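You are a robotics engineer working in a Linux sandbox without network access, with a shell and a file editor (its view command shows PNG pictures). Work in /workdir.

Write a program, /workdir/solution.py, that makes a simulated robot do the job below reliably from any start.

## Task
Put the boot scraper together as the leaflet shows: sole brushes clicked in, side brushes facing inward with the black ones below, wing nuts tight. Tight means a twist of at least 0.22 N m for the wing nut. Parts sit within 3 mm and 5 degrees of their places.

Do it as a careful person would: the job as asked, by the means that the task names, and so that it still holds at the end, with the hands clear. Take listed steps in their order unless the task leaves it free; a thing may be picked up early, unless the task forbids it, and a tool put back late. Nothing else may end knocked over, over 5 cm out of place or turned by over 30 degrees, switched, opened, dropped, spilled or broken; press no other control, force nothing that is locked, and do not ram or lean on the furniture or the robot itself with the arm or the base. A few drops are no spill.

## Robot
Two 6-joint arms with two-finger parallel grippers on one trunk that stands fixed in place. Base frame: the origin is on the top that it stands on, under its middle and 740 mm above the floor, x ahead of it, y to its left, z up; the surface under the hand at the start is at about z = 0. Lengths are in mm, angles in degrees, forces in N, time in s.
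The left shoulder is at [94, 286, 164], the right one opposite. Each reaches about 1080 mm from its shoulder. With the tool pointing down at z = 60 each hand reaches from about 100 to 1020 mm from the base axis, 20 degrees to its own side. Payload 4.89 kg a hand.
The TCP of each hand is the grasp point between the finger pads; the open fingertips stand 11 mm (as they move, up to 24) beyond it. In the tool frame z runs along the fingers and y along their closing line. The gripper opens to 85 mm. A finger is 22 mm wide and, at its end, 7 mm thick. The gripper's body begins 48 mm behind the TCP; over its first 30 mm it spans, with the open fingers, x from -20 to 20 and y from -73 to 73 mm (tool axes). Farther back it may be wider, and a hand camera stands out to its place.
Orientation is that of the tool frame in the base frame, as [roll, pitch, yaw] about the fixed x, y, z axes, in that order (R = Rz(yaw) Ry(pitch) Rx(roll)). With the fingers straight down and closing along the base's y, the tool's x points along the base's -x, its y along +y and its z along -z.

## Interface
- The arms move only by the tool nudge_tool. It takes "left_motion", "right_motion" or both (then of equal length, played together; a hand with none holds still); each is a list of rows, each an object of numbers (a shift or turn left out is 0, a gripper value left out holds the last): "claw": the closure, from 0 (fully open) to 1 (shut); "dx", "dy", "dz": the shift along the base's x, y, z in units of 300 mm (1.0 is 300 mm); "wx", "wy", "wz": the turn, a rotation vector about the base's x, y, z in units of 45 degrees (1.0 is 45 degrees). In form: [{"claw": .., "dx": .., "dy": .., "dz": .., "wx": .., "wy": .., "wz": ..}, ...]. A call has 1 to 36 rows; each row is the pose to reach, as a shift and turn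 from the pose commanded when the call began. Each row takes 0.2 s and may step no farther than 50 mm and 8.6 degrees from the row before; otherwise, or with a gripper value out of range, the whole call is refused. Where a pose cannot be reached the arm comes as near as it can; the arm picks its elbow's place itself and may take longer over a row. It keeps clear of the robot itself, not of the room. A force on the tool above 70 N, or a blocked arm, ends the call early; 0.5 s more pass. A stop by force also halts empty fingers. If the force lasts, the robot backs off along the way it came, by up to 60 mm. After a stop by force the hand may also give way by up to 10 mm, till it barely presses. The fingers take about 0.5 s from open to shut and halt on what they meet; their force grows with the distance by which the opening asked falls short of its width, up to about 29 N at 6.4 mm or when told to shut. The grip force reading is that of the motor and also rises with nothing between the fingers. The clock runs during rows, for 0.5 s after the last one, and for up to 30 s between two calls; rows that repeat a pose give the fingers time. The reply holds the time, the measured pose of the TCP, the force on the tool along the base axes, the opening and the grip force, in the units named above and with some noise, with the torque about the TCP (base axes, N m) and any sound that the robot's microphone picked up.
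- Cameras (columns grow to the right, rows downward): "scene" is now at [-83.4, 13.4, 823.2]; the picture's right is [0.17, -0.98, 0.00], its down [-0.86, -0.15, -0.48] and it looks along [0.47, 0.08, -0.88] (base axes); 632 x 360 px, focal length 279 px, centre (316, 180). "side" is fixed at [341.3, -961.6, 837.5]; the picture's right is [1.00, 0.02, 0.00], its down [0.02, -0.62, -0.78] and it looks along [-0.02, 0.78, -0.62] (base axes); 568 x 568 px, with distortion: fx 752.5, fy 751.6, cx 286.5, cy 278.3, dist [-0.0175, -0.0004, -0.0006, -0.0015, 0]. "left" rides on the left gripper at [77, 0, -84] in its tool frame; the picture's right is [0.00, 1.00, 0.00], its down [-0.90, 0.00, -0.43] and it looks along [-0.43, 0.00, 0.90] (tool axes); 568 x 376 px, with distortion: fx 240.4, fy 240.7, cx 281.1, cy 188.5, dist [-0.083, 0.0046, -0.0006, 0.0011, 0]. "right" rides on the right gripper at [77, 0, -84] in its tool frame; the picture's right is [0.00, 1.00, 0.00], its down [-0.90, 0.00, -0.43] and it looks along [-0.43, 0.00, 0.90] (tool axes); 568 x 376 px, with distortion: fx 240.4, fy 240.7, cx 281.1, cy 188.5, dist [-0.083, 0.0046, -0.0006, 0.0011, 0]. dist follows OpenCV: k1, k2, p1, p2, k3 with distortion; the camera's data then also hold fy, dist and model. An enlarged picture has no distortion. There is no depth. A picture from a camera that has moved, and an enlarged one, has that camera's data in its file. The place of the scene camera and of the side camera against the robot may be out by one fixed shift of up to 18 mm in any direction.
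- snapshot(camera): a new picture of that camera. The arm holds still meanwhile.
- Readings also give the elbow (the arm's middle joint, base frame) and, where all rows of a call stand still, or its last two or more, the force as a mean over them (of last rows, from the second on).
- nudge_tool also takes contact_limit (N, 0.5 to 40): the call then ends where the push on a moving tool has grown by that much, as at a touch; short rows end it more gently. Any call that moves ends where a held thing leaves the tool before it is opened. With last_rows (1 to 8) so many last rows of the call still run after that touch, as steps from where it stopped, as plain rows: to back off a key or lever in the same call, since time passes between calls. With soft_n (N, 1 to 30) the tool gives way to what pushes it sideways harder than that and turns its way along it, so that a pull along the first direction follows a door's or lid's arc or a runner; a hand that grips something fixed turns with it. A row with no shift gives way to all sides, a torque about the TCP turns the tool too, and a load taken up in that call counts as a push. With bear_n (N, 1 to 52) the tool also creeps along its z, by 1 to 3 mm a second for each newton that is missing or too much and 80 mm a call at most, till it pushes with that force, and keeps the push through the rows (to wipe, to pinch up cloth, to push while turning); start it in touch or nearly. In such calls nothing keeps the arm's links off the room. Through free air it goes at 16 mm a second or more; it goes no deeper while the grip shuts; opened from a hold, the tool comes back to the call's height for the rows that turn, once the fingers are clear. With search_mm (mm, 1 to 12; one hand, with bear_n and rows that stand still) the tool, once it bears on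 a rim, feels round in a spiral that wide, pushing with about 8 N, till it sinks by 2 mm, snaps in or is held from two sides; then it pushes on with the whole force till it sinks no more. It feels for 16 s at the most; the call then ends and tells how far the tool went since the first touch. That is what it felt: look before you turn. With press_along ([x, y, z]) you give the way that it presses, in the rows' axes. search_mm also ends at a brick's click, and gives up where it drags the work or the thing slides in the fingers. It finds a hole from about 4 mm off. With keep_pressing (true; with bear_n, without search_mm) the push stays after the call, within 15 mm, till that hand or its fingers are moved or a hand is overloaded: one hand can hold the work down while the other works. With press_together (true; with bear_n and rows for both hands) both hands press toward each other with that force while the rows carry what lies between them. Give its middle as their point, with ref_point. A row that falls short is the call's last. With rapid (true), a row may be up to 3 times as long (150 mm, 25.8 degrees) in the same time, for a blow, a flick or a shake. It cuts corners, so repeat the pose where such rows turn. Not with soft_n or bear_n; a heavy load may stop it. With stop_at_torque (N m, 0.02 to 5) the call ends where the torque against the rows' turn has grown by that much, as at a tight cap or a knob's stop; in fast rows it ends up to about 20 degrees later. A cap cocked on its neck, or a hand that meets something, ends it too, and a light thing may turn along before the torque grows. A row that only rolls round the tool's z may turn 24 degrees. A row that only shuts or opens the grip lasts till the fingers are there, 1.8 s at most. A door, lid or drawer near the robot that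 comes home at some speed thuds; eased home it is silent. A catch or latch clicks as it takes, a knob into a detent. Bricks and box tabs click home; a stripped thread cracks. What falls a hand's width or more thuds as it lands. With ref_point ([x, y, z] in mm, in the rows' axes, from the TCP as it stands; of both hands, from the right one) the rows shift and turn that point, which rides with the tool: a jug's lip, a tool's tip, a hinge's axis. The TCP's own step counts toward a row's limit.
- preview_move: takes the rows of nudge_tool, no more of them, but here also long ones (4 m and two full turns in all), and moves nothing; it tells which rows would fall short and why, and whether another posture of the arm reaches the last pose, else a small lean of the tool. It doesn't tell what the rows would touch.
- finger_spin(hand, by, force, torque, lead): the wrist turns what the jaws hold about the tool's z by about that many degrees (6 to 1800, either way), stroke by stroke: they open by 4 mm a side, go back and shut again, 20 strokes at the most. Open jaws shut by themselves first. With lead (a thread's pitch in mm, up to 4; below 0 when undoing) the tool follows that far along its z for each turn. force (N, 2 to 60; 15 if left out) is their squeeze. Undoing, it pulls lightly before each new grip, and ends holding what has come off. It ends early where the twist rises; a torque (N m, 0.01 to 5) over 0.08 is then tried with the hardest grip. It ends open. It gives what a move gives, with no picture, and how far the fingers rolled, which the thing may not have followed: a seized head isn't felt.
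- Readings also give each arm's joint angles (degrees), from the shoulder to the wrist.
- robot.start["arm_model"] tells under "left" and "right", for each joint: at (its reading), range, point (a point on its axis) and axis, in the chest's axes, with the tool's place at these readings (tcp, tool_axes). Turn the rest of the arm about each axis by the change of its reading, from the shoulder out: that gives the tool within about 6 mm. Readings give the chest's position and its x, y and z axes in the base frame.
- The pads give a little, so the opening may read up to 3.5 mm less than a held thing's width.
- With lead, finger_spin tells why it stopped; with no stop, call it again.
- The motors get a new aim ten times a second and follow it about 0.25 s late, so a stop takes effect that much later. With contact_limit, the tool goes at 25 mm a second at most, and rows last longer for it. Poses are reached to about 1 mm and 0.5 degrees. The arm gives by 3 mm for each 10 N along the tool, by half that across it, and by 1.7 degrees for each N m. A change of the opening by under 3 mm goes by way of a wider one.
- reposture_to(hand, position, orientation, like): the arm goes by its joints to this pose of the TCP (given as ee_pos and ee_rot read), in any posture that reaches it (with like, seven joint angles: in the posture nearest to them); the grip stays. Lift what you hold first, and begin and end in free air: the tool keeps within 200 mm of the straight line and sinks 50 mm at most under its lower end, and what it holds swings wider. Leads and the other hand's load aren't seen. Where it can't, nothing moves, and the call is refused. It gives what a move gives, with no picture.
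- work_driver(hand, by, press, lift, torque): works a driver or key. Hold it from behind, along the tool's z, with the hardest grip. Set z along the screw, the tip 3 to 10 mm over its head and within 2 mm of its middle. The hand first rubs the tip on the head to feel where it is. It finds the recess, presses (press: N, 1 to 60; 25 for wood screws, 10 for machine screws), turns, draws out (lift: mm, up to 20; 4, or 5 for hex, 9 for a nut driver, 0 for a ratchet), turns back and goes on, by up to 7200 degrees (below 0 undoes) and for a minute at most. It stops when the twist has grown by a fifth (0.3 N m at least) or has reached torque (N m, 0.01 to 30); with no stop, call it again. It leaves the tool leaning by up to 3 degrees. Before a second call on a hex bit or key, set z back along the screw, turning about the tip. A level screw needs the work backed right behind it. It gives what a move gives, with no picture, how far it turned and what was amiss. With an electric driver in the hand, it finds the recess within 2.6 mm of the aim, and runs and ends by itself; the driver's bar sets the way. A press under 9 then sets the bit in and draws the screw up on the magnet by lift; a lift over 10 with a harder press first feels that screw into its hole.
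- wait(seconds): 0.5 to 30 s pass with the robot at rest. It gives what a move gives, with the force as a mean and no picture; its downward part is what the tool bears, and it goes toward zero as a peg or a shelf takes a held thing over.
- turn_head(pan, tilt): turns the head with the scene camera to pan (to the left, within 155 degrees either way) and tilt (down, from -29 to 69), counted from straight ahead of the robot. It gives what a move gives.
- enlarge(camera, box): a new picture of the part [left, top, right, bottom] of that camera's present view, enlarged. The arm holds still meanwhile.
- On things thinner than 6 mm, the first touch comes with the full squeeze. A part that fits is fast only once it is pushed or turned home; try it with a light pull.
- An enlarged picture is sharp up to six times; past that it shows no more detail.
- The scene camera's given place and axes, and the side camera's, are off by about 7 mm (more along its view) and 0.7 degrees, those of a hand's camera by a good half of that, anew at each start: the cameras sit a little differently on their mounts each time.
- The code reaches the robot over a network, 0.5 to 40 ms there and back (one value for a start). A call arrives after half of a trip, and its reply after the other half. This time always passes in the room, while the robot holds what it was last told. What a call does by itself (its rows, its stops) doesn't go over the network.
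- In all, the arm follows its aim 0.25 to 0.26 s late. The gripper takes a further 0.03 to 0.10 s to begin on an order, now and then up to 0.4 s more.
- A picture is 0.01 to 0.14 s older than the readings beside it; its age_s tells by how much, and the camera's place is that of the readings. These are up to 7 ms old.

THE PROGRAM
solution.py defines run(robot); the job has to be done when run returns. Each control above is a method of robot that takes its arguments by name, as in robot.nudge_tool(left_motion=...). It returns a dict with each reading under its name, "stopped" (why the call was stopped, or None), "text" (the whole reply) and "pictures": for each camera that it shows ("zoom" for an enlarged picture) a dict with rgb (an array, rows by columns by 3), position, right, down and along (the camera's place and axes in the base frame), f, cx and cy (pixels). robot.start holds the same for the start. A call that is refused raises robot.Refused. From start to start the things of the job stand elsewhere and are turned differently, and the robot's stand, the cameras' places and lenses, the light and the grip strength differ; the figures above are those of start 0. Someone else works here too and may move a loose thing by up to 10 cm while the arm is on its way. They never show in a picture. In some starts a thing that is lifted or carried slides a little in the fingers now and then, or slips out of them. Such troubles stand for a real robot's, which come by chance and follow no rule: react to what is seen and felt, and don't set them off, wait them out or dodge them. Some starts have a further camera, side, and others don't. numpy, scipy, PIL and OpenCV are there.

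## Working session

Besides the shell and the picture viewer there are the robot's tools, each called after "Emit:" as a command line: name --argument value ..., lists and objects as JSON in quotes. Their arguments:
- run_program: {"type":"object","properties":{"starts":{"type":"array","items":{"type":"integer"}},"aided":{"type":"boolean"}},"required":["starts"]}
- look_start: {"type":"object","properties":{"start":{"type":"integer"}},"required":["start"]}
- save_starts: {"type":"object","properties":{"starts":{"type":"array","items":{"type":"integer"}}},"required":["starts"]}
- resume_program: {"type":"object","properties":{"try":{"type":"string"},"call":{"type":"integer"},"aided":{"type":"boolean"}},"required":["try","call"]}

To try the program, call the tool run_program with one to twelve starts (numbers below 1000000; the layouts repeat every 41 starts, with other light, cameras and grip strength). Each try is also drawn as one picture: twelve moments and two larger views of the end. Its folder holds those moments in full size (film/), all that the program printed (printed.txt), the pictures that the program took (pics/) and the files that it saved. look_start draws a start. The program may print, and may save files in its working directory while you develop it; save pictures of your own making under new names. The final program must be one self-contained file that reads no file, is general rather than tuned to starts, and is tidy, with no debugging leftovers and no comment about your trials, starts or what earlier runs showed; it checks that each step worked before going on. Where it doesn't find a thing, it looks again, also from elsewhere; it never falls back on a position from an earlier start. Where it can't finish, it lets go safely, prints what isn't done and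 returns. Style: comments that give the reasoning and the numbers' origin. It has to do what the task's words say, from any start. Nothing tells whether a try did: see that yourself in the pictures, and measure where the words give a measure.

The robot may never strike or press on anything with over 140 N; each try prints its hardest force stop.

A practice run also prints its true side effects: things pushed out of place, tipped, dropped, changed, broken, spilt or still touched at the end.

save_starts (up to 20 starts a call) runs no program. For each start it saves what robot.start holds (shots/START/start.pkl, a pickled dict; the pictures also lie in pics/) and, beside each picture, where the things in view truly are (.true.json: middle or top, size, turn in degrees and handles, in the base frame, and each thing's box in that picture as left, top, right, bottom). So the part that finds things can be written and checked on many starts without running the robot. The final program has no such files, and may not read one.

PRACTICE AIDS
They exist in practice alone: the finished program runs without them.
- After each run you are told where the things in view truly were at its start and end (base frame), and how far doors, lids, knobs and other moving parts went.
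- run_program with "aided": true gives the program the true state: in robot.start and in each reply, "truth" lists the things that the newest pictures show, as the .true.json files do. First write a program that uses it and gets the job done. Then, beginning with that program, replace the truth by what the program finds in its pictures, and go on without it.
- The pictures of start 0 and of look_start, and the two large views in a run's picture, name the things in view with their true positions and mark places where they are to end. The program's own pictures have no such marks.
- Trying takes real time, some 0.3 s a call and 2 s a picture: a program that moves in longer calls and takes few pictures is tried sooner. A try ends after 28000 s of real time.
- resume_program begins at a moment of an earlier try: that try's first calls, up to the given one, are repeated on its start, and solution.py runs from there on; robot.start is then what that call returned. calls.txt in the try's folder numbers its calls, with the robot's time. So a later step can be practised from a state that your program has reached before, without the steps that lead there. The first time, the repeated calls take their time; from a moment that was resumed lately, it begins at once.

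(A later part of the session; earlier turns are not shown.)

```bash
cd /workdir; cat src/p0_head.py src/p1_geom.py src/p2_room.py src/p3_picture.py
```

```text
"""Puts the boot scraper together with two arms, seeing only through the hand cameras.

Lengths are in mm, angles in degrees, forces in N. A pose of a hand is six numbers: the TCP,
the tool's tilt from straight down (a rotation vector about x and y) and its yaw. At yaw 0 the
fingers close along y and the hand camera is on the robot's side of them.
"""
import copy
import itertools
from dataclasses import dataclass, replace

import cv2
import numpy as np
from scipy import ndimage
from scipy.optimize import least_squares
from scipy.spatial.transform import Rotation
from scipy.stats import theilslopes

cv2.setNumThreads(1)


# ---------------------------------------------------------------- geometry

UP = np.array([0.0, 0.0, 1.0])
TOOL_DOWN = np.diag([-1.0, 1.0, -1.0])


class Trouble(Exception):
    """A step cannot be finished the way it was begun."""


class BaseLost(Trouble):
    pass


class PartLost(Trouble):
    def __init__(self, message, part):
        super().__init__(message)
        self.part = part


class PartMissing(PartLost):
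    """A closer look does not show the part."""


def rotation(vector):
    return Rotation.from_rotvec(vector, degrees=True).as_matrix()


def rotation_vector(matrix):
    return Rotation.from_matrix(matrix).as_rotvec(degrees=True)


def about_z(angle):
    return rotation(np.multiply.outer(angle, UP))


def heading(angle):
    return np.stack([np.cos(np.radians(angle)), np.sin(np.radians(angle))], -1)


def wrap(angle, period=360.0):
    return (angle + period / 2) % period - period / 2


def norm(vectors):
    return np.linalg.norm(vectors, axis=-1)


def near(xy, points, reach):
    """How many of the points lie within reach of a point."""
    return int((norm(np.reshape(points, (-1, 2)) - xy) < reach).sum())


def make_pose(xy, z, yaw, lean=0.0, roll=0.0):
    """lean turns the tool about its closing line (the wrist away from the camera), roll across."""
    tilt = lean * heading(yaw + 90) + roll * heading(yaw)
    return np.array([xy[0], xy[1], z, tilt[0], tilt[1], yaw], float)


def at_height(pose, z):
    return np.r_[pose[:2], z, pose[3:]]


def lift(height):
    """The change of a pose that raises it."""
    return np.r_[height * UP, 0, 0, 0]


def tool_axes(pose):
    pose = np.asarray(pose, float)
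    tilt = np.concatenate([pose[..., 3:5], np.zeros_like(pose[..., :1])], -1)
    return rotation(tilt) @ about_z(pose[..., 5]) @ TOOL_DOWN


def pose_from(position, axes):
    axis = np.cross(-UP, axes[:, 2])
    tilt = axis / max(norm(axis), 1e-9) * np.degrees(np.arctan2(norm(axis), -axes[2, 2]))
    level = rotation(-tilt) @ axes @ TOOL_DOWN
    return np.r_[position, tilt[:2], np.degrees(np.arctan2(level[1, 0], level[0, 0]))]


def from_tool(poses, points):
    """Points given in the tool frame, in the base frame, for each of the poses."""
    return np.asarray(poses)[..., None, :3] + points @ np.swapaxes(tool_axes(poses), -1, -2)


def stride(step):
    """Length of a change of pose; a row allows 50 mm or 8.6 degrees, so a degree counts 5.8."""
    return np.maximum(norm(step[..., :3]), 5.8 * norm(step[..., 3:]))


# ---------------------------------------------------------------- room and arms

def box(xy, yaw, length, width, top, wedge=False):
    """A box that stands on the table; a wedge rises along its length from nothing to its top."""
    slope = heading(np.degrees(np.arctan2(top, length))) if wedge else (0, 0)
    return [xy[0], xy[1], *heading(yaw), length / 2, width / 2, top, *slope]


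def box_corners(shape, spare=0.0):
    x, y, cos, sin, half_length, half_width, top = shape[:7]
    local = itertools.product(*np.outer([half_length + spare, half_width + spare], (-1, 1)), (0, top))
    return [x, y, 0] + np.array(list(local)) @ [[cos, sin, 0], [-sin, cos, 0], [0, 0, 1]]


def box_distance(points, boxes):
    """Distance of each point from the nearest of the boxes."""
    x, y, cos, sin, half_length, half_width, top, run, rise = np.asarray(boxes, np.float32).T
    px, py, pz = np.moveaxis(np.asarray(points, np.float32), -1, 0)[..., None]
    along, across = (px - x) * cos + (py - y) * sin, (py - y) * cos - (px - x) * sin
    outside = np.sqrt(np.maximum(np.abs(along) - half_length, 0) ** 2 + np.maximum(pz - top, 0) ** 2
                      + np.maximum(np.abs(across) - half_width, 0) ** 2)
    return np.maximum(outside, pz * run - (along + half_length) * rise).min(-1)


def on_table(xy):
    return np.concatenate([xy, np.zeros_like(xy[..., :1])], -1)


def sphere_gap(centres, radii, others, other_radii):
    gaps = norm(centres[..., :, None, :] - others[..., None, :, :])
    return (gaps - radii[:, None] - other_radii).min((-1, -2))


def fingertip(width):
    """How far the tips stand beyond the TCP: they swing on 57 mm links, 11 mm when open."""
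    return 11 + 57.15 * (np.sqrt(1 - ((width / 2 - 5.75) / 57.15) ** 2) - 0.766)


# Camera, the box opposite it, body, knuckles and fingers as spheres in the tool frame (x, y, z, radius).
HAND_SPHERES = np.array([[82, 0, -107, 30], [-45, 0, -108, 30], [0, 0, -135, 45], [0, 0, -95, 45],
                         [0, -49, -80, 22], [0, 49, -80, 22], [0, -48, -42, 24], [0, 48, -42, 24],
                         [0, -28, 5, 20], [0, 28, 5, 20]], float)
CAMERA_AT = np.array([77.0, 0.0, -84.0])


class Linkage:
    """Where the links of one arm go for a pose of its hand, with the elbow up.

    The lengths are those of robot.start["arm_model"]. The forearm swings in a plane through the
    first axis; the upper arm and the tool lie 138 and 134 mm beside it, toward the other arm.
    """
    UPPER, FORE, WRIST, TOOL, ASIDE = 425.0, 392.0, 100.0, 242.0, 134.0

    def __init__(self, shoulder):
        self.shoulder = np.asarray(shoulder, float)
        self.inward = -np.sign(self.shoulder[1])

    def bearing(self, poses):
        """Direction of the arm's plane; the last joint stands at the hand's yaw less this."""
        wrist = (poses[..., :3] - self.TOOL * tool_axes(poses)[..., 2] - self.shoulder)[..., :2]
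        aside = np.arcsin(np.minimum(self.ASIDE / norm(wrist), 1))
        return np.degrees(np.arctan2(wrist[..., 1], wrist[..., 0]) - self.inward * aside)

    def unwound(self, poses):
        """The same poses, with the yaw counted the way the last joint gets there."""
        poses = np.array(poses, float)
        bearing = self.bearing(poses)
        poses[..., 5] = bearing + wrap(poses[..., 5] - bearing)
        return poses

    def spheres(self, poses):
        """Centres (pose by sphere), radii, and how far each pose is from what the arm cannot do."""
        poses = np.atleast_2d(poses)
        axes = tool_axes(poses)
        tool = axes[:, :, 2]
        out = np.c_[heading(self.bearing(poses)), np.zeros(len(poses))]
        left = np.cross(UP, out)
        aside = self.inward * left
        wrist2 = poses[:, :3] - self.TOOL * tool
        link = np.cross(tool, left)
        bent = np.degrees(np.arcsin(np.minimum(norm(link), 1)))  # near 0, two joints of the wrist line up
        link /= norm(link)[:, None]
        wrist1 = wrist2 - self.WRIST * link - self.ASIDE * aside
        reach = wrist1 - self.shoulder
        span = norm(reach)
        bend = (self.UPPER ** 2 + span ** 2 - self.FORE ** 2) / (2 * self.UPPER * span)
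        rise = np.arctan2(reach[:, 2], (reach * out).sum(1)) + np.arccos(np.clip(bend, -1, 1))
        elbow = self.shoulder + self.UPPER * (np.cos(rise)[:, None] * out + np.outer(np.sin(rise), UP))
        shoulder = self.shoulder + 0 * out

        def rod(start, end, radius, count):
            shares = np.linspace(0, 1, count)[:, None]
            return start[:, None] + shares * (end - start)[:, None], np.full(count, radius)

        # Radii of the housings, as seen beside lengths that are known.
        root = [rod(shoulder - 140 * UP, shoulder + 20 * UP, 64.0, 3),
                rod(shoulder + 50 * aside, shoulder + 150 * aside, 61.0, 3),
                rod(shoulder + 138 * aside, elbow + 138 * aside, 52.0, 10)]
        middle = [rod(elbow + 20 * aside, elbow + 147 * aside, 60.0, 3),
                  rod(elbow + 7 * aside, wrist1 + 7 * aside, 42.0, 10)]
        end = [rod(wrist1 - 13 * aside, wrist1 + 90 * aside, 44.0, 3),
               rod(wrist2 - 110 * link, wrist2, 44.0, 3),
               rod(wrist2 - 20 * tool, wrist2 + 60 * tool, 44.0, 3),
               (from_tool(poses, HAND_SPHERES[:, :3]), HAND_SPHERES[:, 3])]

        def joined(rods):
            return np.concatenate([c for c, _ in rods], 1), np.concatenate([r for _, r in rods])

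        # The last joint ends at 175 degrees and the elbow's ends leave a span of 118 to 817 mm.
        # preview_move refuses poses in which these spheres come within 25 mm of the arm's own root.
        spin = np.degrees(np.arccos(np.clip(-(axes[:, :, 0] * link).sum(1), -1, 1)))
        slack = np.min([2 * (168 - spin), 2 * (810 - span), span - 130, 2 * (175 - np.degrees(rise)),
                        2 * (bent - 25), norm((wrist2 - self.shoulder)[:, :2]) - self.ASIDE - 20,
                        sphere_gap(*joined(end), *joined(root)) - 25], 0)
        return (*joined(root + middle + end), slack)

# ---------------------------------------------------------------- pictures

class Camera:
    """What is learnt about a hand camera: how it sits off its given place, and its colour cast."""

    def __init__(self):
        self.mount = np.zeros(6)  # shift and turn, in the camera's own axes
        self.table_tint = None


class Picture:
    def __init__(self, data, camera):
        self.rgb = np.asarray(data["rgb"])
        self.camera = camera
        self.given_place = np.array(data["position"], float)
        self.given_axes = np.array([data["right"], data["down"], data["along"]], float).T
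        self.focal = np.array([data["f"], data.get("fy") or data["f"]], float)
        self.centre = np.array([data["cx"], data["cy"]], float)
        self.distortion = np.array(data["dist"], float) if "dist" in data else np.zeros(5)
        self.hidden = np.zeros(self.rgb.shape[:2], np.uint8)  # up to which height each pixel is blocked

    @property
    def place(self):
        return self.given_place + self.given_axes @ self.camera.mount[:3]

    @property
    def axes(self):
        return self.given_axes @ rotation(self.camera.mount[3:])

    def project(self, points):
        """Pixels of points; those behind or far beside the camera get a pixel far outside."""
        local = (np.asarray(points, float) - self.place) @ self.axes
        depth = np.maximum(local[..., 2], 1e-3)
        x, y = local[..., 0] / depth, local[..., 1] / depth
        k1, k2, p1, p2, _ = self.distortion
        r2 = np.minimum(x * x + y * y, 4.0)
        gain = 1 + k1 * r2 + k2 * r2 * r2
        pixels = np.stack([x * gain + 2 * p1 * x * y + p2 * (r2 + 2 * x * x),
                           y * gain + 2 * p2 * x * y + p1 * (r2 + 2 * y * y)], -1)
        return np.clip(pixels * self.focal + self.centre, -1e4, 1e4)

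    def shows(self, points):
        column, row = np.moveaxis(np.round(self.project(points)).astype(int), -1, 0)
        rows, columns = self.hidden.shape
        inside = (column > 1) & (column < columns - 2) & (row > 1) & (row < rows - 2)
        hidden = self.hidden[np.clip(row, 0, rows - 1), np.clip(column, 0, columns - 1)]
        return inside & (hidden <= np.maximum(points[..., 2], 0))

    def pixel_size(self, point):
        return ((point - self.place) @ self.axes[:, 2]) / self.focal[0]

    def rays(self, pixels):
        lens = np.array([[self.focal[0], 0, self.centre[0]], [0, self.focal[1], self.centre[1]], [0, 0, 1]])
        flat = cv2.undistortPoints(np.reshape(pixels, (-1, 1, 2)).astype(float), lens, self.distortion)[:, 0]
        rays = np.c_[flat, np.ones(len(flat))] @ self.axes.T
        return (rays / norm(rays)[:, None]).reshape(*np.shape(pixels)[:-1], 3)

    def hide_spheres(self, centres, radii):
        rows, columns = self.hidden.shape
        coarse = np.stack(np.meshgrid(np.linspace(0, columns, 72), np.linspace(0, rows, 48)), -1)
        views = centres - self.place
        hit = self.rays(coarse) @ views.T > np.sqrt(np.maximum(norm(views) ** 2 - radii ** 2, 1))
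        self.hidden |= 255 * cv2.resize(hit.any(-1).astype(np.uint8), (columns, rows))

    def hide(self, corners, below=255):
        outline = cv2.convexHull(self.project(corners).astype(np.int32))
        self.hidden = np.maximum(self.hidden, cv2.fillConvexPoly(np.zeros_like(self.hidden), outline, int(below)))

    def sample(self, points, blur=0.0):
        """Colours at a grid of points, smoothed over so many pixels."""
        image = self.rgb.astype(np.float32)
        if blur > 0.3:
            image = cv2.GaussianBlur(image, (0, 0), blur)
        return cv2.remap(image, self.project(points).astype(np.float32), None, cv2.INTER_LINEAR,
                         borderMode=cv2.BORDER_REPLICATE)


def tints(rgb):
    """Red and blue against green, and green itself, as logarithms: shade changes only the last."""
    log = np.log(np.asarray(rgb, np.float32) + 2)
    return np.stack([log[..., 0] - log[..., 1], log[..., 2] - log[..., 1], log[..., 1]], -1)


def learn_table_tint(picture):
    """Table and paper are the two big smooth surfaces in view, and the table is the yellower."""
    tint = tints(cv2.GaussianBlur(picture.rgb.astype(np.float32), (0, 0), 1.5))
    slope = np.hypot(*np.gradient(tint[..., 2]))
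    smooth = tint[(cv2.blur(slope, (7, 7)) < 0.008) & (tint[..., 2] > np.log(40))]
    counts, reds, blues = np.histogram2d(smooth[:, 0], smooth[:, 1], 120, [[-0.6, 0.6]] * 2)
    counts = ndimage.gaussian_filter(counts, 1.5)
    peaks = np.argwhere((counts == ndimage.maximum_filter(counts, 7)) & (counts > 0.4 * counts.max()))
    red, blue = peaks[np.argmin(peaks[:, 1])]
    near = smooth[norm(smooth[:, :2] - [reds[red] + 0.005, blues[blue] + 0.005]) < 0.04]
    picture.camera.table_tint = np.median(near, 0)


class Plan:
    """The table seen from straight above at one height, pieced together from pictures.

    Columns run along x and rows along y. Each cell comes from the picture that sees it most
    steeply and sharply, and holds its tints less those of the bare table.
    """

    def __init__(self, pictures, low, high, z, cell):
        self.low, self.cell = np.asarray(low, float), cell
        self.xy = np.stack(np.meshgrid(np.arange(low[0], high[0], cell), np.arange(low[1], high[1], cell)), -1)
        points = on_table(self.xy) + z * UP
        self.tint = np.zeros(points.shape, np.float32)
        best, glare = np.zeros(points.shape[:2]), np.zeros(points.shape[:2], bool)
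        for picture in pictures:
            rays = picture.place - points
            worth = picture.shows(points) * (rays[..., 2] / norm(rays)) ** 3 * picture.focal[0] / rays[..., 2]
            rgb = picture.sample(points, max(0.5 * cell * worth.max(), 0.7))
            better = worth > best
            self.tint[better] = tints(rgb[better]) - picture.camera.table_tint
            best[better], glare[better] = worth[better], rgb[better][:, 0] > 250
        self.seen = best > 0
        self.glare = self.opened(glare & (self.tint[..., 1] > -0.05), 24)  # overexposed table turns white

    def opened(self, mask, narrowest):
        square = np.ones((int(narrowest / self.cell) | 1,) * 2, np.uint8)
        return cv2.morphologyEx(mask.astype(np.uint8), cv2.MORPH_OPEN, square) > 0

    def patches(self, mask, narrowest, least_area):
        """The cells' places for each connected patch of a mask, without thin bits and small ones."""
        labels, count = ndimage.label(self.opened(mask & self.seen, narrowest))
        patches = [self.xy[labels == i + 1] for i in range(count)]
        return [patch for patch in patches if len(patch) * self.cell ** 2 > least_area]


def table_corner(pictures):
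    """The far and the left edge of the table, as far as the pictures show bare table."""
    plan = Plan(pictures, (0, -700), (1100, 1200), 0, 4.0)
    patches = plan.patches((norm(plan.tint[..., :2]) < 0.055) & (plan.tint[..., 2] > -1.2), 20, 5000)
    if not patches:
        raise Trouble("the table is not in view")
    return np.percentile(np.concatenate(patches), 99.7, axis=0)
```

```bash
cd /workdir; cat src/p4_hand.py src/p5_things.py
```

```text
# ---------------------------------------------------------------- hands

TRAVEL_Z = 180.0  # TCP height at which any held part clears the studs with room to spare
MARGIN = 14.0  # kept between an arm and the room; long rows stray by up to 8 mm
SIGHT = 13.0  # the middle of the view that the fingers leave free lies this far off the tool's z
NOTHING = np.zeros((0, 4))


def finger_points(width):
    """Outline of the two fingers in the tool frame: 22 mm wide, 7 mm thick at the tip."""
    rings = [(0, 11, 7), (6, 11, 12.5), (20, 11, 13.5), (33, 12, 17), (42, 14, 32), (62, 20, 36)]
    return np.array([[[x * half, side * min(width / 2 + y * thick, 73), fingertip(width) - back]
                      for back, half, thick in rings for x in (-1, 0, 1) for y in (0, 1)]
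                     for side in (-1, 1)])


class Hand:
    """One arm: its readings, its motions and its camera."""

    def __init__(self, robot, side, room):
        self.robot, self.side, self.room = robot, side, room
        start = robot.start
        self.arm = Linkage(np.add(start["arm_model"][side]["point"][0], start["chest position"]))
        self.camera = Camera()
        self.other = None
        self.grip = None  # on the part that it carries
        self.shunned = []  # poses at which something went wrong
        self.read(start)
        self.first_pose = self.pose
        self.aim = self.pose  # the pose commanded, from which rows are counted
        self.parked = False

    def read(self, reply):
        self.reply = reply
        axes = Rotation.from_euler("xyz", reply[self.side + "_ee_rot"], degrees=True).as_matrix()
        self.pose = self.arm.unwound(pose_from(reply[self.side + "_ee_pos"], axes))
        self.force = np.array(reply[self.side + "_wrist_force"], float)
        self.moment = np.array(reply[self.side + "_moment"], float)
        self.width = reply[self.side + "_gripper_width"]

    # -- single calls

    def ask(self, control, **arguments):
        try:
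            reply = control(**arguments)
        except self.robot.Refused as refusal:
            raise Trouble(f"a call was refused: {refusal}") from refusal
        self.room.heard += " ".join(line for line in reply.get("text", "").splitlines() if line.startswith("heard"))
        return reply

    def follow(self, poses, width=None, **options):
        """One call through the poses. Returns whether it ran to its end."""
        poses = np.atleast_2d(poses)
        shifts = (poses[:, :3] - self.aim[:3]) / 300
        turns = rotation_vector(tool_axes(poses) @ tool_axes(self.aim).T) / 45
        rows = [dict(zip(("dx", "dy", "dz", "wx", "wy", "wz"), row.tolist())) for row in np.c_[shifts, turns]]
        if width is not None:
            rows[0]["claw"] = float(1 - width / 85)
        self.read(self.ask(self.robot.nudge_tool, **{self.side + "_motion": rows}, **options))
        self.parked = False
        stopped, goal = bool(self.reply["stopped"]), self.arm.unwound(poses[-1])
        if "bear_n" in options:  # the tool has crept down, and a search has led it sideways too
            goal = self.pose if "search_mm" in options else at_height(goal, self.pose[2])
        if not stopped and stride(self.pose - goal) > 25:
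            self.shunned.append(goal)
            stopped = True
        # The commanded pose drifts off the sum of the rows; where nothing pushes, the reading tells it.
        self.aim = self.pose if stopped or norm(self.force) < 4 else goal
        self.check_grip()
        return not stopped

    def check_grip(self):
        grip = self.grip
        if grip is None or self.width > grip.width - 5:
            return
        self.grip = None
        self.hold(3)  # time for empty fingers to shut
        if self.width < 2:
            raise PartLost(f"the {grip.kind.name} has slipped out of the fingers", grip.part(self.pose))
        self.grip = replace(grip, width=self.width, askew=True)
        if not grip.askew:
            raise Trouble(f"the {grip.kind.name} has turned in the fingers")

    def hold(self, rows=1, width=None, **options):
        return self.follow([self.aim] * rows, width, **options)

    def line(self, goal, width=None, step=45.0, ease=False, **options):
        """A straight move. The arm strays the more the longer its last rows, so ease shortens them."""
        start = self.aim
        length = stride(goal - start)
        rests, last = [0.0], 1.0 if ease else step
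        while rests[-1] + last < length:
            rests.append(rests[-1] + last)
            last = min(1.5 * last, step)
        poses = [goal + (start - goal) * rest / max(length, 1e-9) for rest in reversed(rests)]
        # 20 rows turn by less than half a turn, beyond which a rotation vector is ambiguous.
        return all(self.follow(poses[i:i + 20], width, **options) for i in range(0, len(poses), 20))

    def creep(self, goal, force=7.0):
        """A slow, straight move among things, which ends at a touch. Returns whether it got there."""
        return self.line(self.arm.unwound(goal), step=10, ease=True, contact_limit=force)

    def settle(self, goal, tolerance=0.55):
        if not self.creep(goal):
            raise Trouble("the hand met something")
        self.correct(goal, tolerance)

    def correct(self, goal, tolerance=0.55):
        """The aim has steps of 1 mm and 0.5 degrees; this mends it by the readings, but not against a push."""
        goal = self.arm.unwound(goal)
        for _ in range(10):
            error = goal - self.pose
            worst = max(np.abs((error[:3] @ tool_axes(goal))[:2]).max(), abs(error[2]) / 2,
                        np.abs(error[3:]).max() * 1.75)
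            if worst < tolerance or norm(self.force[:2]) > 4:
                break
            self.follow(self.aim + 0.7 * error)

    def roll(self, angle, drop=0.0, **options):
        """Turns about the tool's own axis, for which a row allows 24 degrees."""
        count = int(abs(angle) / 23) + 1
        return self.follow(self.aim + np.outer(np.arange(1, count + 1) / count, [0, 0, -drop, 0, 0, angle]), **options)

    def sink(self, z, force):
        """Lets the tool bear down with a force, till it is at a height or sinks no more.

        Returns how far it stays above that height. It sinks by 1.8 mm a second for each newton.
        """
        before = np.inf
        while z + 1.5 < self.pose[2] < before - 0.5:
            before = self.pose[2]
            self.hold(int(np.clip((before - z) / (0.36 * force) - 1, 2, 12)), bear_n=force, press_along=[0, 0, -1])
        return self.pose[2] - z

    def tug(self):
        """Whether what is in the fingers stays where it is under a light pull."""
        return not self.follow([self.pose + lift(0.5 * i) for i in range(1, 11)], contact_limit=2.5)

    def let_go(self):
        self.grip = None
        self.hold(1, min(self.width + 8, 85))

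    def rise(self, z=TRAVEL_Z):
        """Straight up, slowly at first, since the fingers may be between things."""
        start = self.aim
        heights = start[2] + np.cumsum(np.minimum(2 * 1.25 ** np.arange(35), 45))
        if z > start[2]:
            self.follow([at_height(start, h) for h in heights[heights < z]] + [at_height(start, z)])

    def lift_out(self):
        """Rises with a part. One that lies under the bulge of a shoulder is first drawn aside."""
        if self.grip.askew and not self.creep(self.aim + lift(8), 12):
            part = self.grip.part(self.pose)
            self.shunned.append(self.pose)
            self.let_go()
            raise PartLost(f"what the fingers hold does not come up like a {part.kind.name}", part)
        shifts = np.pad(np.r_[[[0, 0]], ring(15), ring(30), ring(50)], ((0, 0), (0, 4)))
        furniture = self.room.furniture()
        gaps = np.array([self.room_left(np.linspace(self.aim + shift + lift(40), at_height(self.aim + shift, TRAVEL_Z), 6),
                                        boxes=furniture, fingers=False).min() for shift in shifts])
        shift = shifts[np.argmax(np.minimum(gaps, 1) - 0.05 * norm(shifts))]
        if shift.any():
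            self.creep(self.aim + shift + lift(15))
        self.rise()

    # -- free ways

    def room_left(self, poses, load=None, boxes=None, other=None, fingers=True):
        """Least gap at each pose between this arm and everything else, its own limits included."""
        poses = np.atleast_2d(poses)
        if load is None:
            load = NOTHING if self.grip is None else self.grip.load()
        centres, radii, slack = self.arm.spheres(poses)
        others, other_radii, _ = self.other.arm.spheres(self.other.park_pose() if other is None else other)
        # The arms keep about 20 mm between these spheres by themselves, and stop there.
        gaps = [slack, sphere_gap(centres[:, 6:], radii[6:], others, other_radii) - 22,
                (centres[:, 6:-4, 2] - radii[6:-4]).min(1)]  # the table
        boxes = self.room.boxes() if boxes is None else boxes
        moving = slice(6, None if fingers else -4)  # the first six make up the shoulder
        gaps.append((box_distance(centres[:, moving], boxes) - radii[moving]).min(1))
        if len(load):
            carried = from_tool(poses, load[:, :3])
            gaps += [(box_distance(carried, boxes) - load[:, 3]).min(1),
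                     sphere_gap(carried, load[:, 3], centres[:, :29], radii[:29]),  # up to the wrist
                     sphere_gap(carried, load[:, 3], others, other_radii)]
        gaps = np.min(gaps, 0)
        for shunned in self.shunned:  # and all that lies under it
            gaps[(stride(at_height(shunned, 0) - poses * [1, 1, 0, 1, 1, 1]) < 10) & (poses[:, 2] < shunned[2] + 10)] = 0
        return gaps

    def park_pose(self):
        """High above its own shoulder, where the other arm passes underneath."""
        return make_pose(self.arm.shoulder[:2] + [250, 100 * self.arm.inward], 620, 0)

    def route(self, start, goal, other=None):
        """The corners of a short, clear way, or None."""
        ends = start, goal = self.arm.unwound([start, goal])
        boxes = self.room.boxes()
        tight = np.maximum(self.room_left(ends, None, boxes, other), -15) - 3

        def clear(poses):
            # Near an end that lies closer to something, the margin grows from what is there.
            needed = np.minimum(MARGIN, (tight + 0.1 * stride(poses[:, None] - ends)).min(1))
            return self.room_left(poses, None, boxes, other) >= needed

        def joins(a, b):
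            return clear(np.linspace(a, b, int(stride(b - a) / 20) + 2)[1:]).all()

        if joins(start, goal):
            return [goal]
        middle = (start + goal) / 2
        spots = [start[:2], goal[:2], middle[:2]] + [
            self.arm.shoulder[:2] + reach * heading(angle * self.arm.inward)
            for reach, angle in itertools.product((260, 360, 470), (-30, -5, 20, 45, 70))]
        turns = [start[3:], goal[3:], middle[3:], start[3:] * UP, goal[3:] * UP]
        stops = self.arm.unwound([np.r_[xy, z, turn] for xy, z, turn in
                                  itertools.product(spots, (200, 270, 350, 450, 560), turns)])
        stops = np.unique(stops[clear(stops)].round(1), axis=0)
        # Ways grow from both ends, by way of the stops with the least detour first, till they meet.
        trees = [[start]], [[goal]]
        for stop in sorted(stops, key=lambda stop: stride(stop - ends).sum() + 0.3 * norm(stop[:3] - ends[:, :3]).sum()):
            links = [next((way for way in tree[:1] + sorted(tree[1:], key=lambda way: stride(way[-1] - stop))[:3]
                           if joins(way[-1], stop)), None) for tree in trees]
            if all(links):
                way, corners = links[0] + [stop] + links[1][::-1], [0]
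                while corners[-1] < len(way) - 1:  # leaves out the corners that are not needed
                    corners.append(next((i for i in range(len(way) - 1, corners[-1] + 1, -1)
                                         if joins(way[corners[-1]], way[i])), corners[-1] + 1))
                return [way[i] for i in corners[1:]]
            for tree, link in zip(trees, links):
                tree += [link + [stop]] if link else []
        return None

    def travel(self, goal, width=None):
        """Goes to a pose in free air by a clear way, the other arm having made room."""
        self.other.park()
        self._travel(goal, width, self.other.pose)

    def park(self):
        if not self.parked:
            self._travel(self.park_pose(), None, self.other.pose)
            self.parked = True

    def _travel(self, goal, width, other):
        way = self.route(self.aim, goal, other)
        if way is None:
            raise Trouble(f"no clear way for the {self.side} arm")
        for corner in way:
            needed = stride(corner - self.aim) > 4 or width is not None
            if needed and not self.line(corner, width, ease=self.room_left(corner)[0] < 2 * MARGIN):
                raise Trouble(f"the {self.side} arm was held up on its way")
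            width = None

    def first_clear(self, poses, costs):
        """The cheapest of some poses in free air at which the arm is clear, or None."""
        order = np.argsort(costs)
        for chunk in np.array_split(order, len(order) // 60 + 1):
            clear = chunk[self.room_left(poses[chunk]) >= MARGIN + 4]
            if len(clear):
                return clear[0]
        return None

    def viewpoint(self, target, distance, lowest=TRAVEL_Z, slant=(0, 0)):
        """A pose from which the camera sees a point from above, slanting by so many degrees toward x and y.

        Returns the pose that the room allows and by how many degrees it is off that view, or None.
        """
        ways = np.array(list(itertools.product(range(-180, 180, 20), (-24, -12, 0, 12, 24), range(-36, 37, 12))))
        poses = np.array([make_pose((0, 0), 0, yaw, SIGHT + lean, roll) for yaw, lean, roll in ways])
        sight = np.array([-np.sin(np.radians(SIGHT)), 0, np.cos(np.radians(SIGHT))])
        poses[:, :3] = target - tool_axes(poses) @ (CAMERA_AT + distance * sight)
        poses[:, 2] = np.maximum(poses[:, 2], lowest)
        poses = self.arm.unwound(poses)
        rays = from_tool(poses, CAMERA_AT[None])[:, 0] - target
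        off = norm(np.degrees(rays[:, :2] / norm(rays)[:, None]) - slant)
        best = self.first_clear(poses, off + 0.1 * np.abs(poses[:, 5] - self.pose[5]))
        return None if best is None else (poses[best], off[best])

    # -- pictures

    def picture_from(self, data, pose=None):
        """A picture with the places marked in which the arms and the own fingers hide the table."""
        pose = self.pose if pose is None else pose
        picture = Picture(data, self.camera)
        centres, radii, _ = self.arm.spheres(pose)
        picture.hide_spheres(centres[0, :-13], radii[:-13] + 12)  # the last 13 are the hand itself
        centres, radii, _ = self.other.arm.spheres(self.other.pose)
        picture.hide_spheres(centres[0], radii + 12)
        for finger in from_tool(pose, finger_points(self.width).reshape(-1, 3)).reshape(2, -1, 6, 3):
            for lower, upper in zip(finger, finger[1:]):
                picture.hide(np.r_[lower, upper])
        picture.hide(from_tool(pose, np.array(list(itertools.product((-20, 20), (-73, 73), (-46, -62))))))  # the body
        return picture

    def view(self, pose):
        """What the camera would take in at a pose, as a picture whose colours mean nothing."""
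        data = self.robot.start["pictures"][self.side]
        turn = tool_axes(pose) @ tool_axes(self.first_pose).T
        moved = {axis: turn @ data[axis] for axis in ("right", "down", "along")}
        moved["position"] = pose[:3] + turn @ (data["position"] - self.first_pose[:3])
        return self.picture_from({**data, **moved}, pose)

    def snapshot(self):
        return self.picture_from(self.ask(self.robot.snapshot, camera=self.side)["pictures"][self.side])

    def zoom(self, points):
        """An enlarged picture that takes in the points, as far as they lie in the camera's view."""
        view = self.view(self.pose)
        size = np.array(view.rgb.shape[1::-1], float)
        pixels = np.clip(view.project(np.reshape(points, (-1, 3))), 0, size)
        low, high = pixels.min(0), pixels.max(0)
        extent = np.minimum(np.maximum(high - low, size / 6), size)  # sharp up to six times
        low = np.clip((low + high - extent) / 2, 0, size - extent)
        frame = [int(value) for value in np.r_[low, low + extent]]
        return self.picture_from(self.ask(self.robot.enlarge, camera=self.side, box=frame)["pictures"]["zoom"])


# ---------------------------------------------------------------- the kit

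@dataclass(frozen=True, eq=False)
class Kind:
    """Sizes as measured on the parts; the fingers always close across the width."""
    name: str
    length: float
    width: float
    height: float
    opening: float  # of the fingers on their way down
    tips: float  # height of the fingertips over the part's underside in the grip
    tipped_from: "Kind" = None

    @property
    def standing(self):
        return self.tipped_from or self


# The tips keep above the fences (6 high), the bar's slots (20) and the sole brushes beside
# the black side brushes (8); sleeves and nuts are held low, where they stay upright best.
SOLE = Kind("sole brush", 130, 36, 36, 52, 5.0)
BAR = Kind("scraper bar", 130, 12, 42, 30, 17.5)
SLEEVE = Kind("sleeve", 18, 18, 28, 36, 4.0)
BLACK = Kind("black side brush", 156, 53, 26, 66, 11.0)
YELLOW = Kind("yellow side brush", 156, 53, 26, 66, 11.0)
NUT = Kind("wing nut", 39, 17, 21, 34, 3.0)
KIT = {SOLE: 2, BAR: 1, SLEEVE: 4, BLACK: 2, YELLOW: 2, NUT: 4}
# A part that has fallen may lie tipped over about its length, with its top to the left. For a side
# brush that means standing on its back. On its way up again the bar stands on end, its top edge ahead.
LYING = {kind: Kind(kind.name, kind.length, kind.height, kind.width, kind.height + 16, 2.0 if kind is BAR else kind.tips, kind)
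         for kind in KIT}
UPSIDE_DOWN = {kind: replace(kind, tipped_from=kind) for kind in (SOLE, NUT)}
BAR_ON_END = Kind(BAR.name, BAR.height, BAR.width, BAR.length, BAR.opening, 110.0, BAR)

# In the frame of the base: x along its long side, y away from the end with the bar's slots.
PLATE_SIZE, PLATE_TOP, STUD_TOP = (244, 200), 13.0, 100.4
STUDS = np.array([[-95, -35], [-95, 65], [95, -35], [95, 65]], float)


@dataclass
class Thing:
    """A part or the base. yaw runs along its length; a side brush's bristles point left of it."""
    kind: Kind
    xy: np.ndarray
    yaw: float
    z: float = 0.0  # of its underside
    score: float = 0.0
    astray: bool = False  # it may lie tipped over, or on the scraper

    def points(self, local):
        """Points given in the thing's own frame, in the robot's."""
        return np.r_[self.xy, self.z] + np.asarray(local, float) @ about_z(self.yaw).T

    def corners(self, spare=0.0):
        return np.maximum(box_corners(self.box(), spare), [-np.inf, -np.inf, self.z])

    def spine(self):
        """Points along its middle, such that balls of its half width round them make up its shape."""
        count = int(np.ceil(self.kind.length / self.kind.width))
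        half = max(self.kind.length - self.kind.width, 0) / 2
        return self.points([[x, 0, self.kind.height / 2] for x in np.linspace(-half, half, count)])

    def box(self, width=None):
        return box(self.xy, self.yaw, self.kind.length, width or self.kind.width, self.z + self.kind.height)


BASE = Kind("base", *PLATE_SIZE, PLATE_TOP, 0, 0)


def stud_tops(base):
    return base.points(np.c_[STUDS, np.full(4, STUD_TOP)])


@dataclass(frozen=True)
class Place:
    """Where a part belongs, in the frame of the base."""
    kind: Kind
    xy: tuple
    z: float
    yaws: tuple

    def on(self, base, yaw=None):
        yaw = self.yaws[0] if yaw is None else yaw
        return Thing(self.kind, base.points([*self.xy, 0])[:2], base.yaw + yaw, base.z + self.z)


ANY_YAW = tuple(range(0, 360, 15))
# The leaflet's steps. Each layer on the studs starts at the top of the one below.
STEPS = [[Place(SOLE, (x, 21), 13, (90, 270)) for x in (-31, 31)],
         [Place(BAR, (0, -81), 13, (0, 180))],
         [Place(SLEEVE, tuple(stud), 13, ANY_YAW) for stud in STUDS],
         [Place(BLACK, (side * 81.5, 15), 41, (side * 90,)) for side in (-1, 1)],
         [Place(YELLOW, (side * 81.5, 15), 67, (side * 90,)) for side in (-1, 1)],
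         [Place(NUT, tuple(stud), 93, ANY_YAW) for stud in STUDS]]


class Room:
    """All that the arms have to keep clear of, as boxes."""

    def __init__(self):
        self.corner = None  # of the table; walls rise right behind its far and its left edge
        self.fixtures = []
        self.clutter = []
        self.base = None
        self.filled = []  # the places that hold their part
        self.loose = []
        self.foreign = np.zeros((0, 2))  # places that other things covered from the start
        self.heard = ""  # since the sole brushes were last known to be clicked in
        self.searches = 0
        self.let_downs = []  # things that were not what or where they seemed

    def missing(self, kind):
        return KIT[kind] - sum(place.kind is kind for place in self.filled)

    def exchange(self, part, *others):
        self.loose = [other for other in self.loose if other is not part] + list(others)

    def empty_places(self):
        return [place for place in itertools.chain(*STEPS) if place not in self.filled]

    def furniture(self):
        far, left = self.corner + 10
        walls = [box((far + 500, 0), 0, 1000, 5000, 5000), box((0, left + 500), 0, 5000, 1000, 5000)]
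        # The head's pole leans back from a foot under the robot's middle.
        mast = [box((0, 0), 0, 110, 110, 135), box((-70, 0), 180, 240, 44, 950, wedge=True)]
        return walls + mast + self.fixtures

    def scraper(self, studs=STUDS):
        if self.base is None:
            return []
        shapes = [((0, 0), *PLATE_SIZE, PLATE_TOP)]
        for side in (-1, 1):  # the bar's slots, and the fences round the sole brushes
            shapes += [((side * 61, -81), 22, 24, 33), ((side * 31, 21), 44, 138, 19)]
        shapes += [(stud, 9, 9, STUD_TOP) for stud in studs]
        boxes = [box(self.base.points([*xy, 0]), self.base.yaw, *size) for xy, *size in shapes]
        for place in self.filled:  # a nut may point any way
            boxes.append(place.on(self.base).box(NUT.length if place.kind is NUT else None))
        return boxes

    def trust(self, part):
        """The score of a part that is seen, less at a place that has fooled the eye or may do so."""
        doubts = near(part.xy, [other.xy for other in self.let_downs], 12) + (near(part.xy, self.foreign, 6) > 0)
        return replace(part, score=part.score * 0.7 ** doubts)

    def boxes(self, without=None):
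        return self.furniture() + self.scraper() + self.clutter + [
            part.box() for part in self.loose if part is not without]
```

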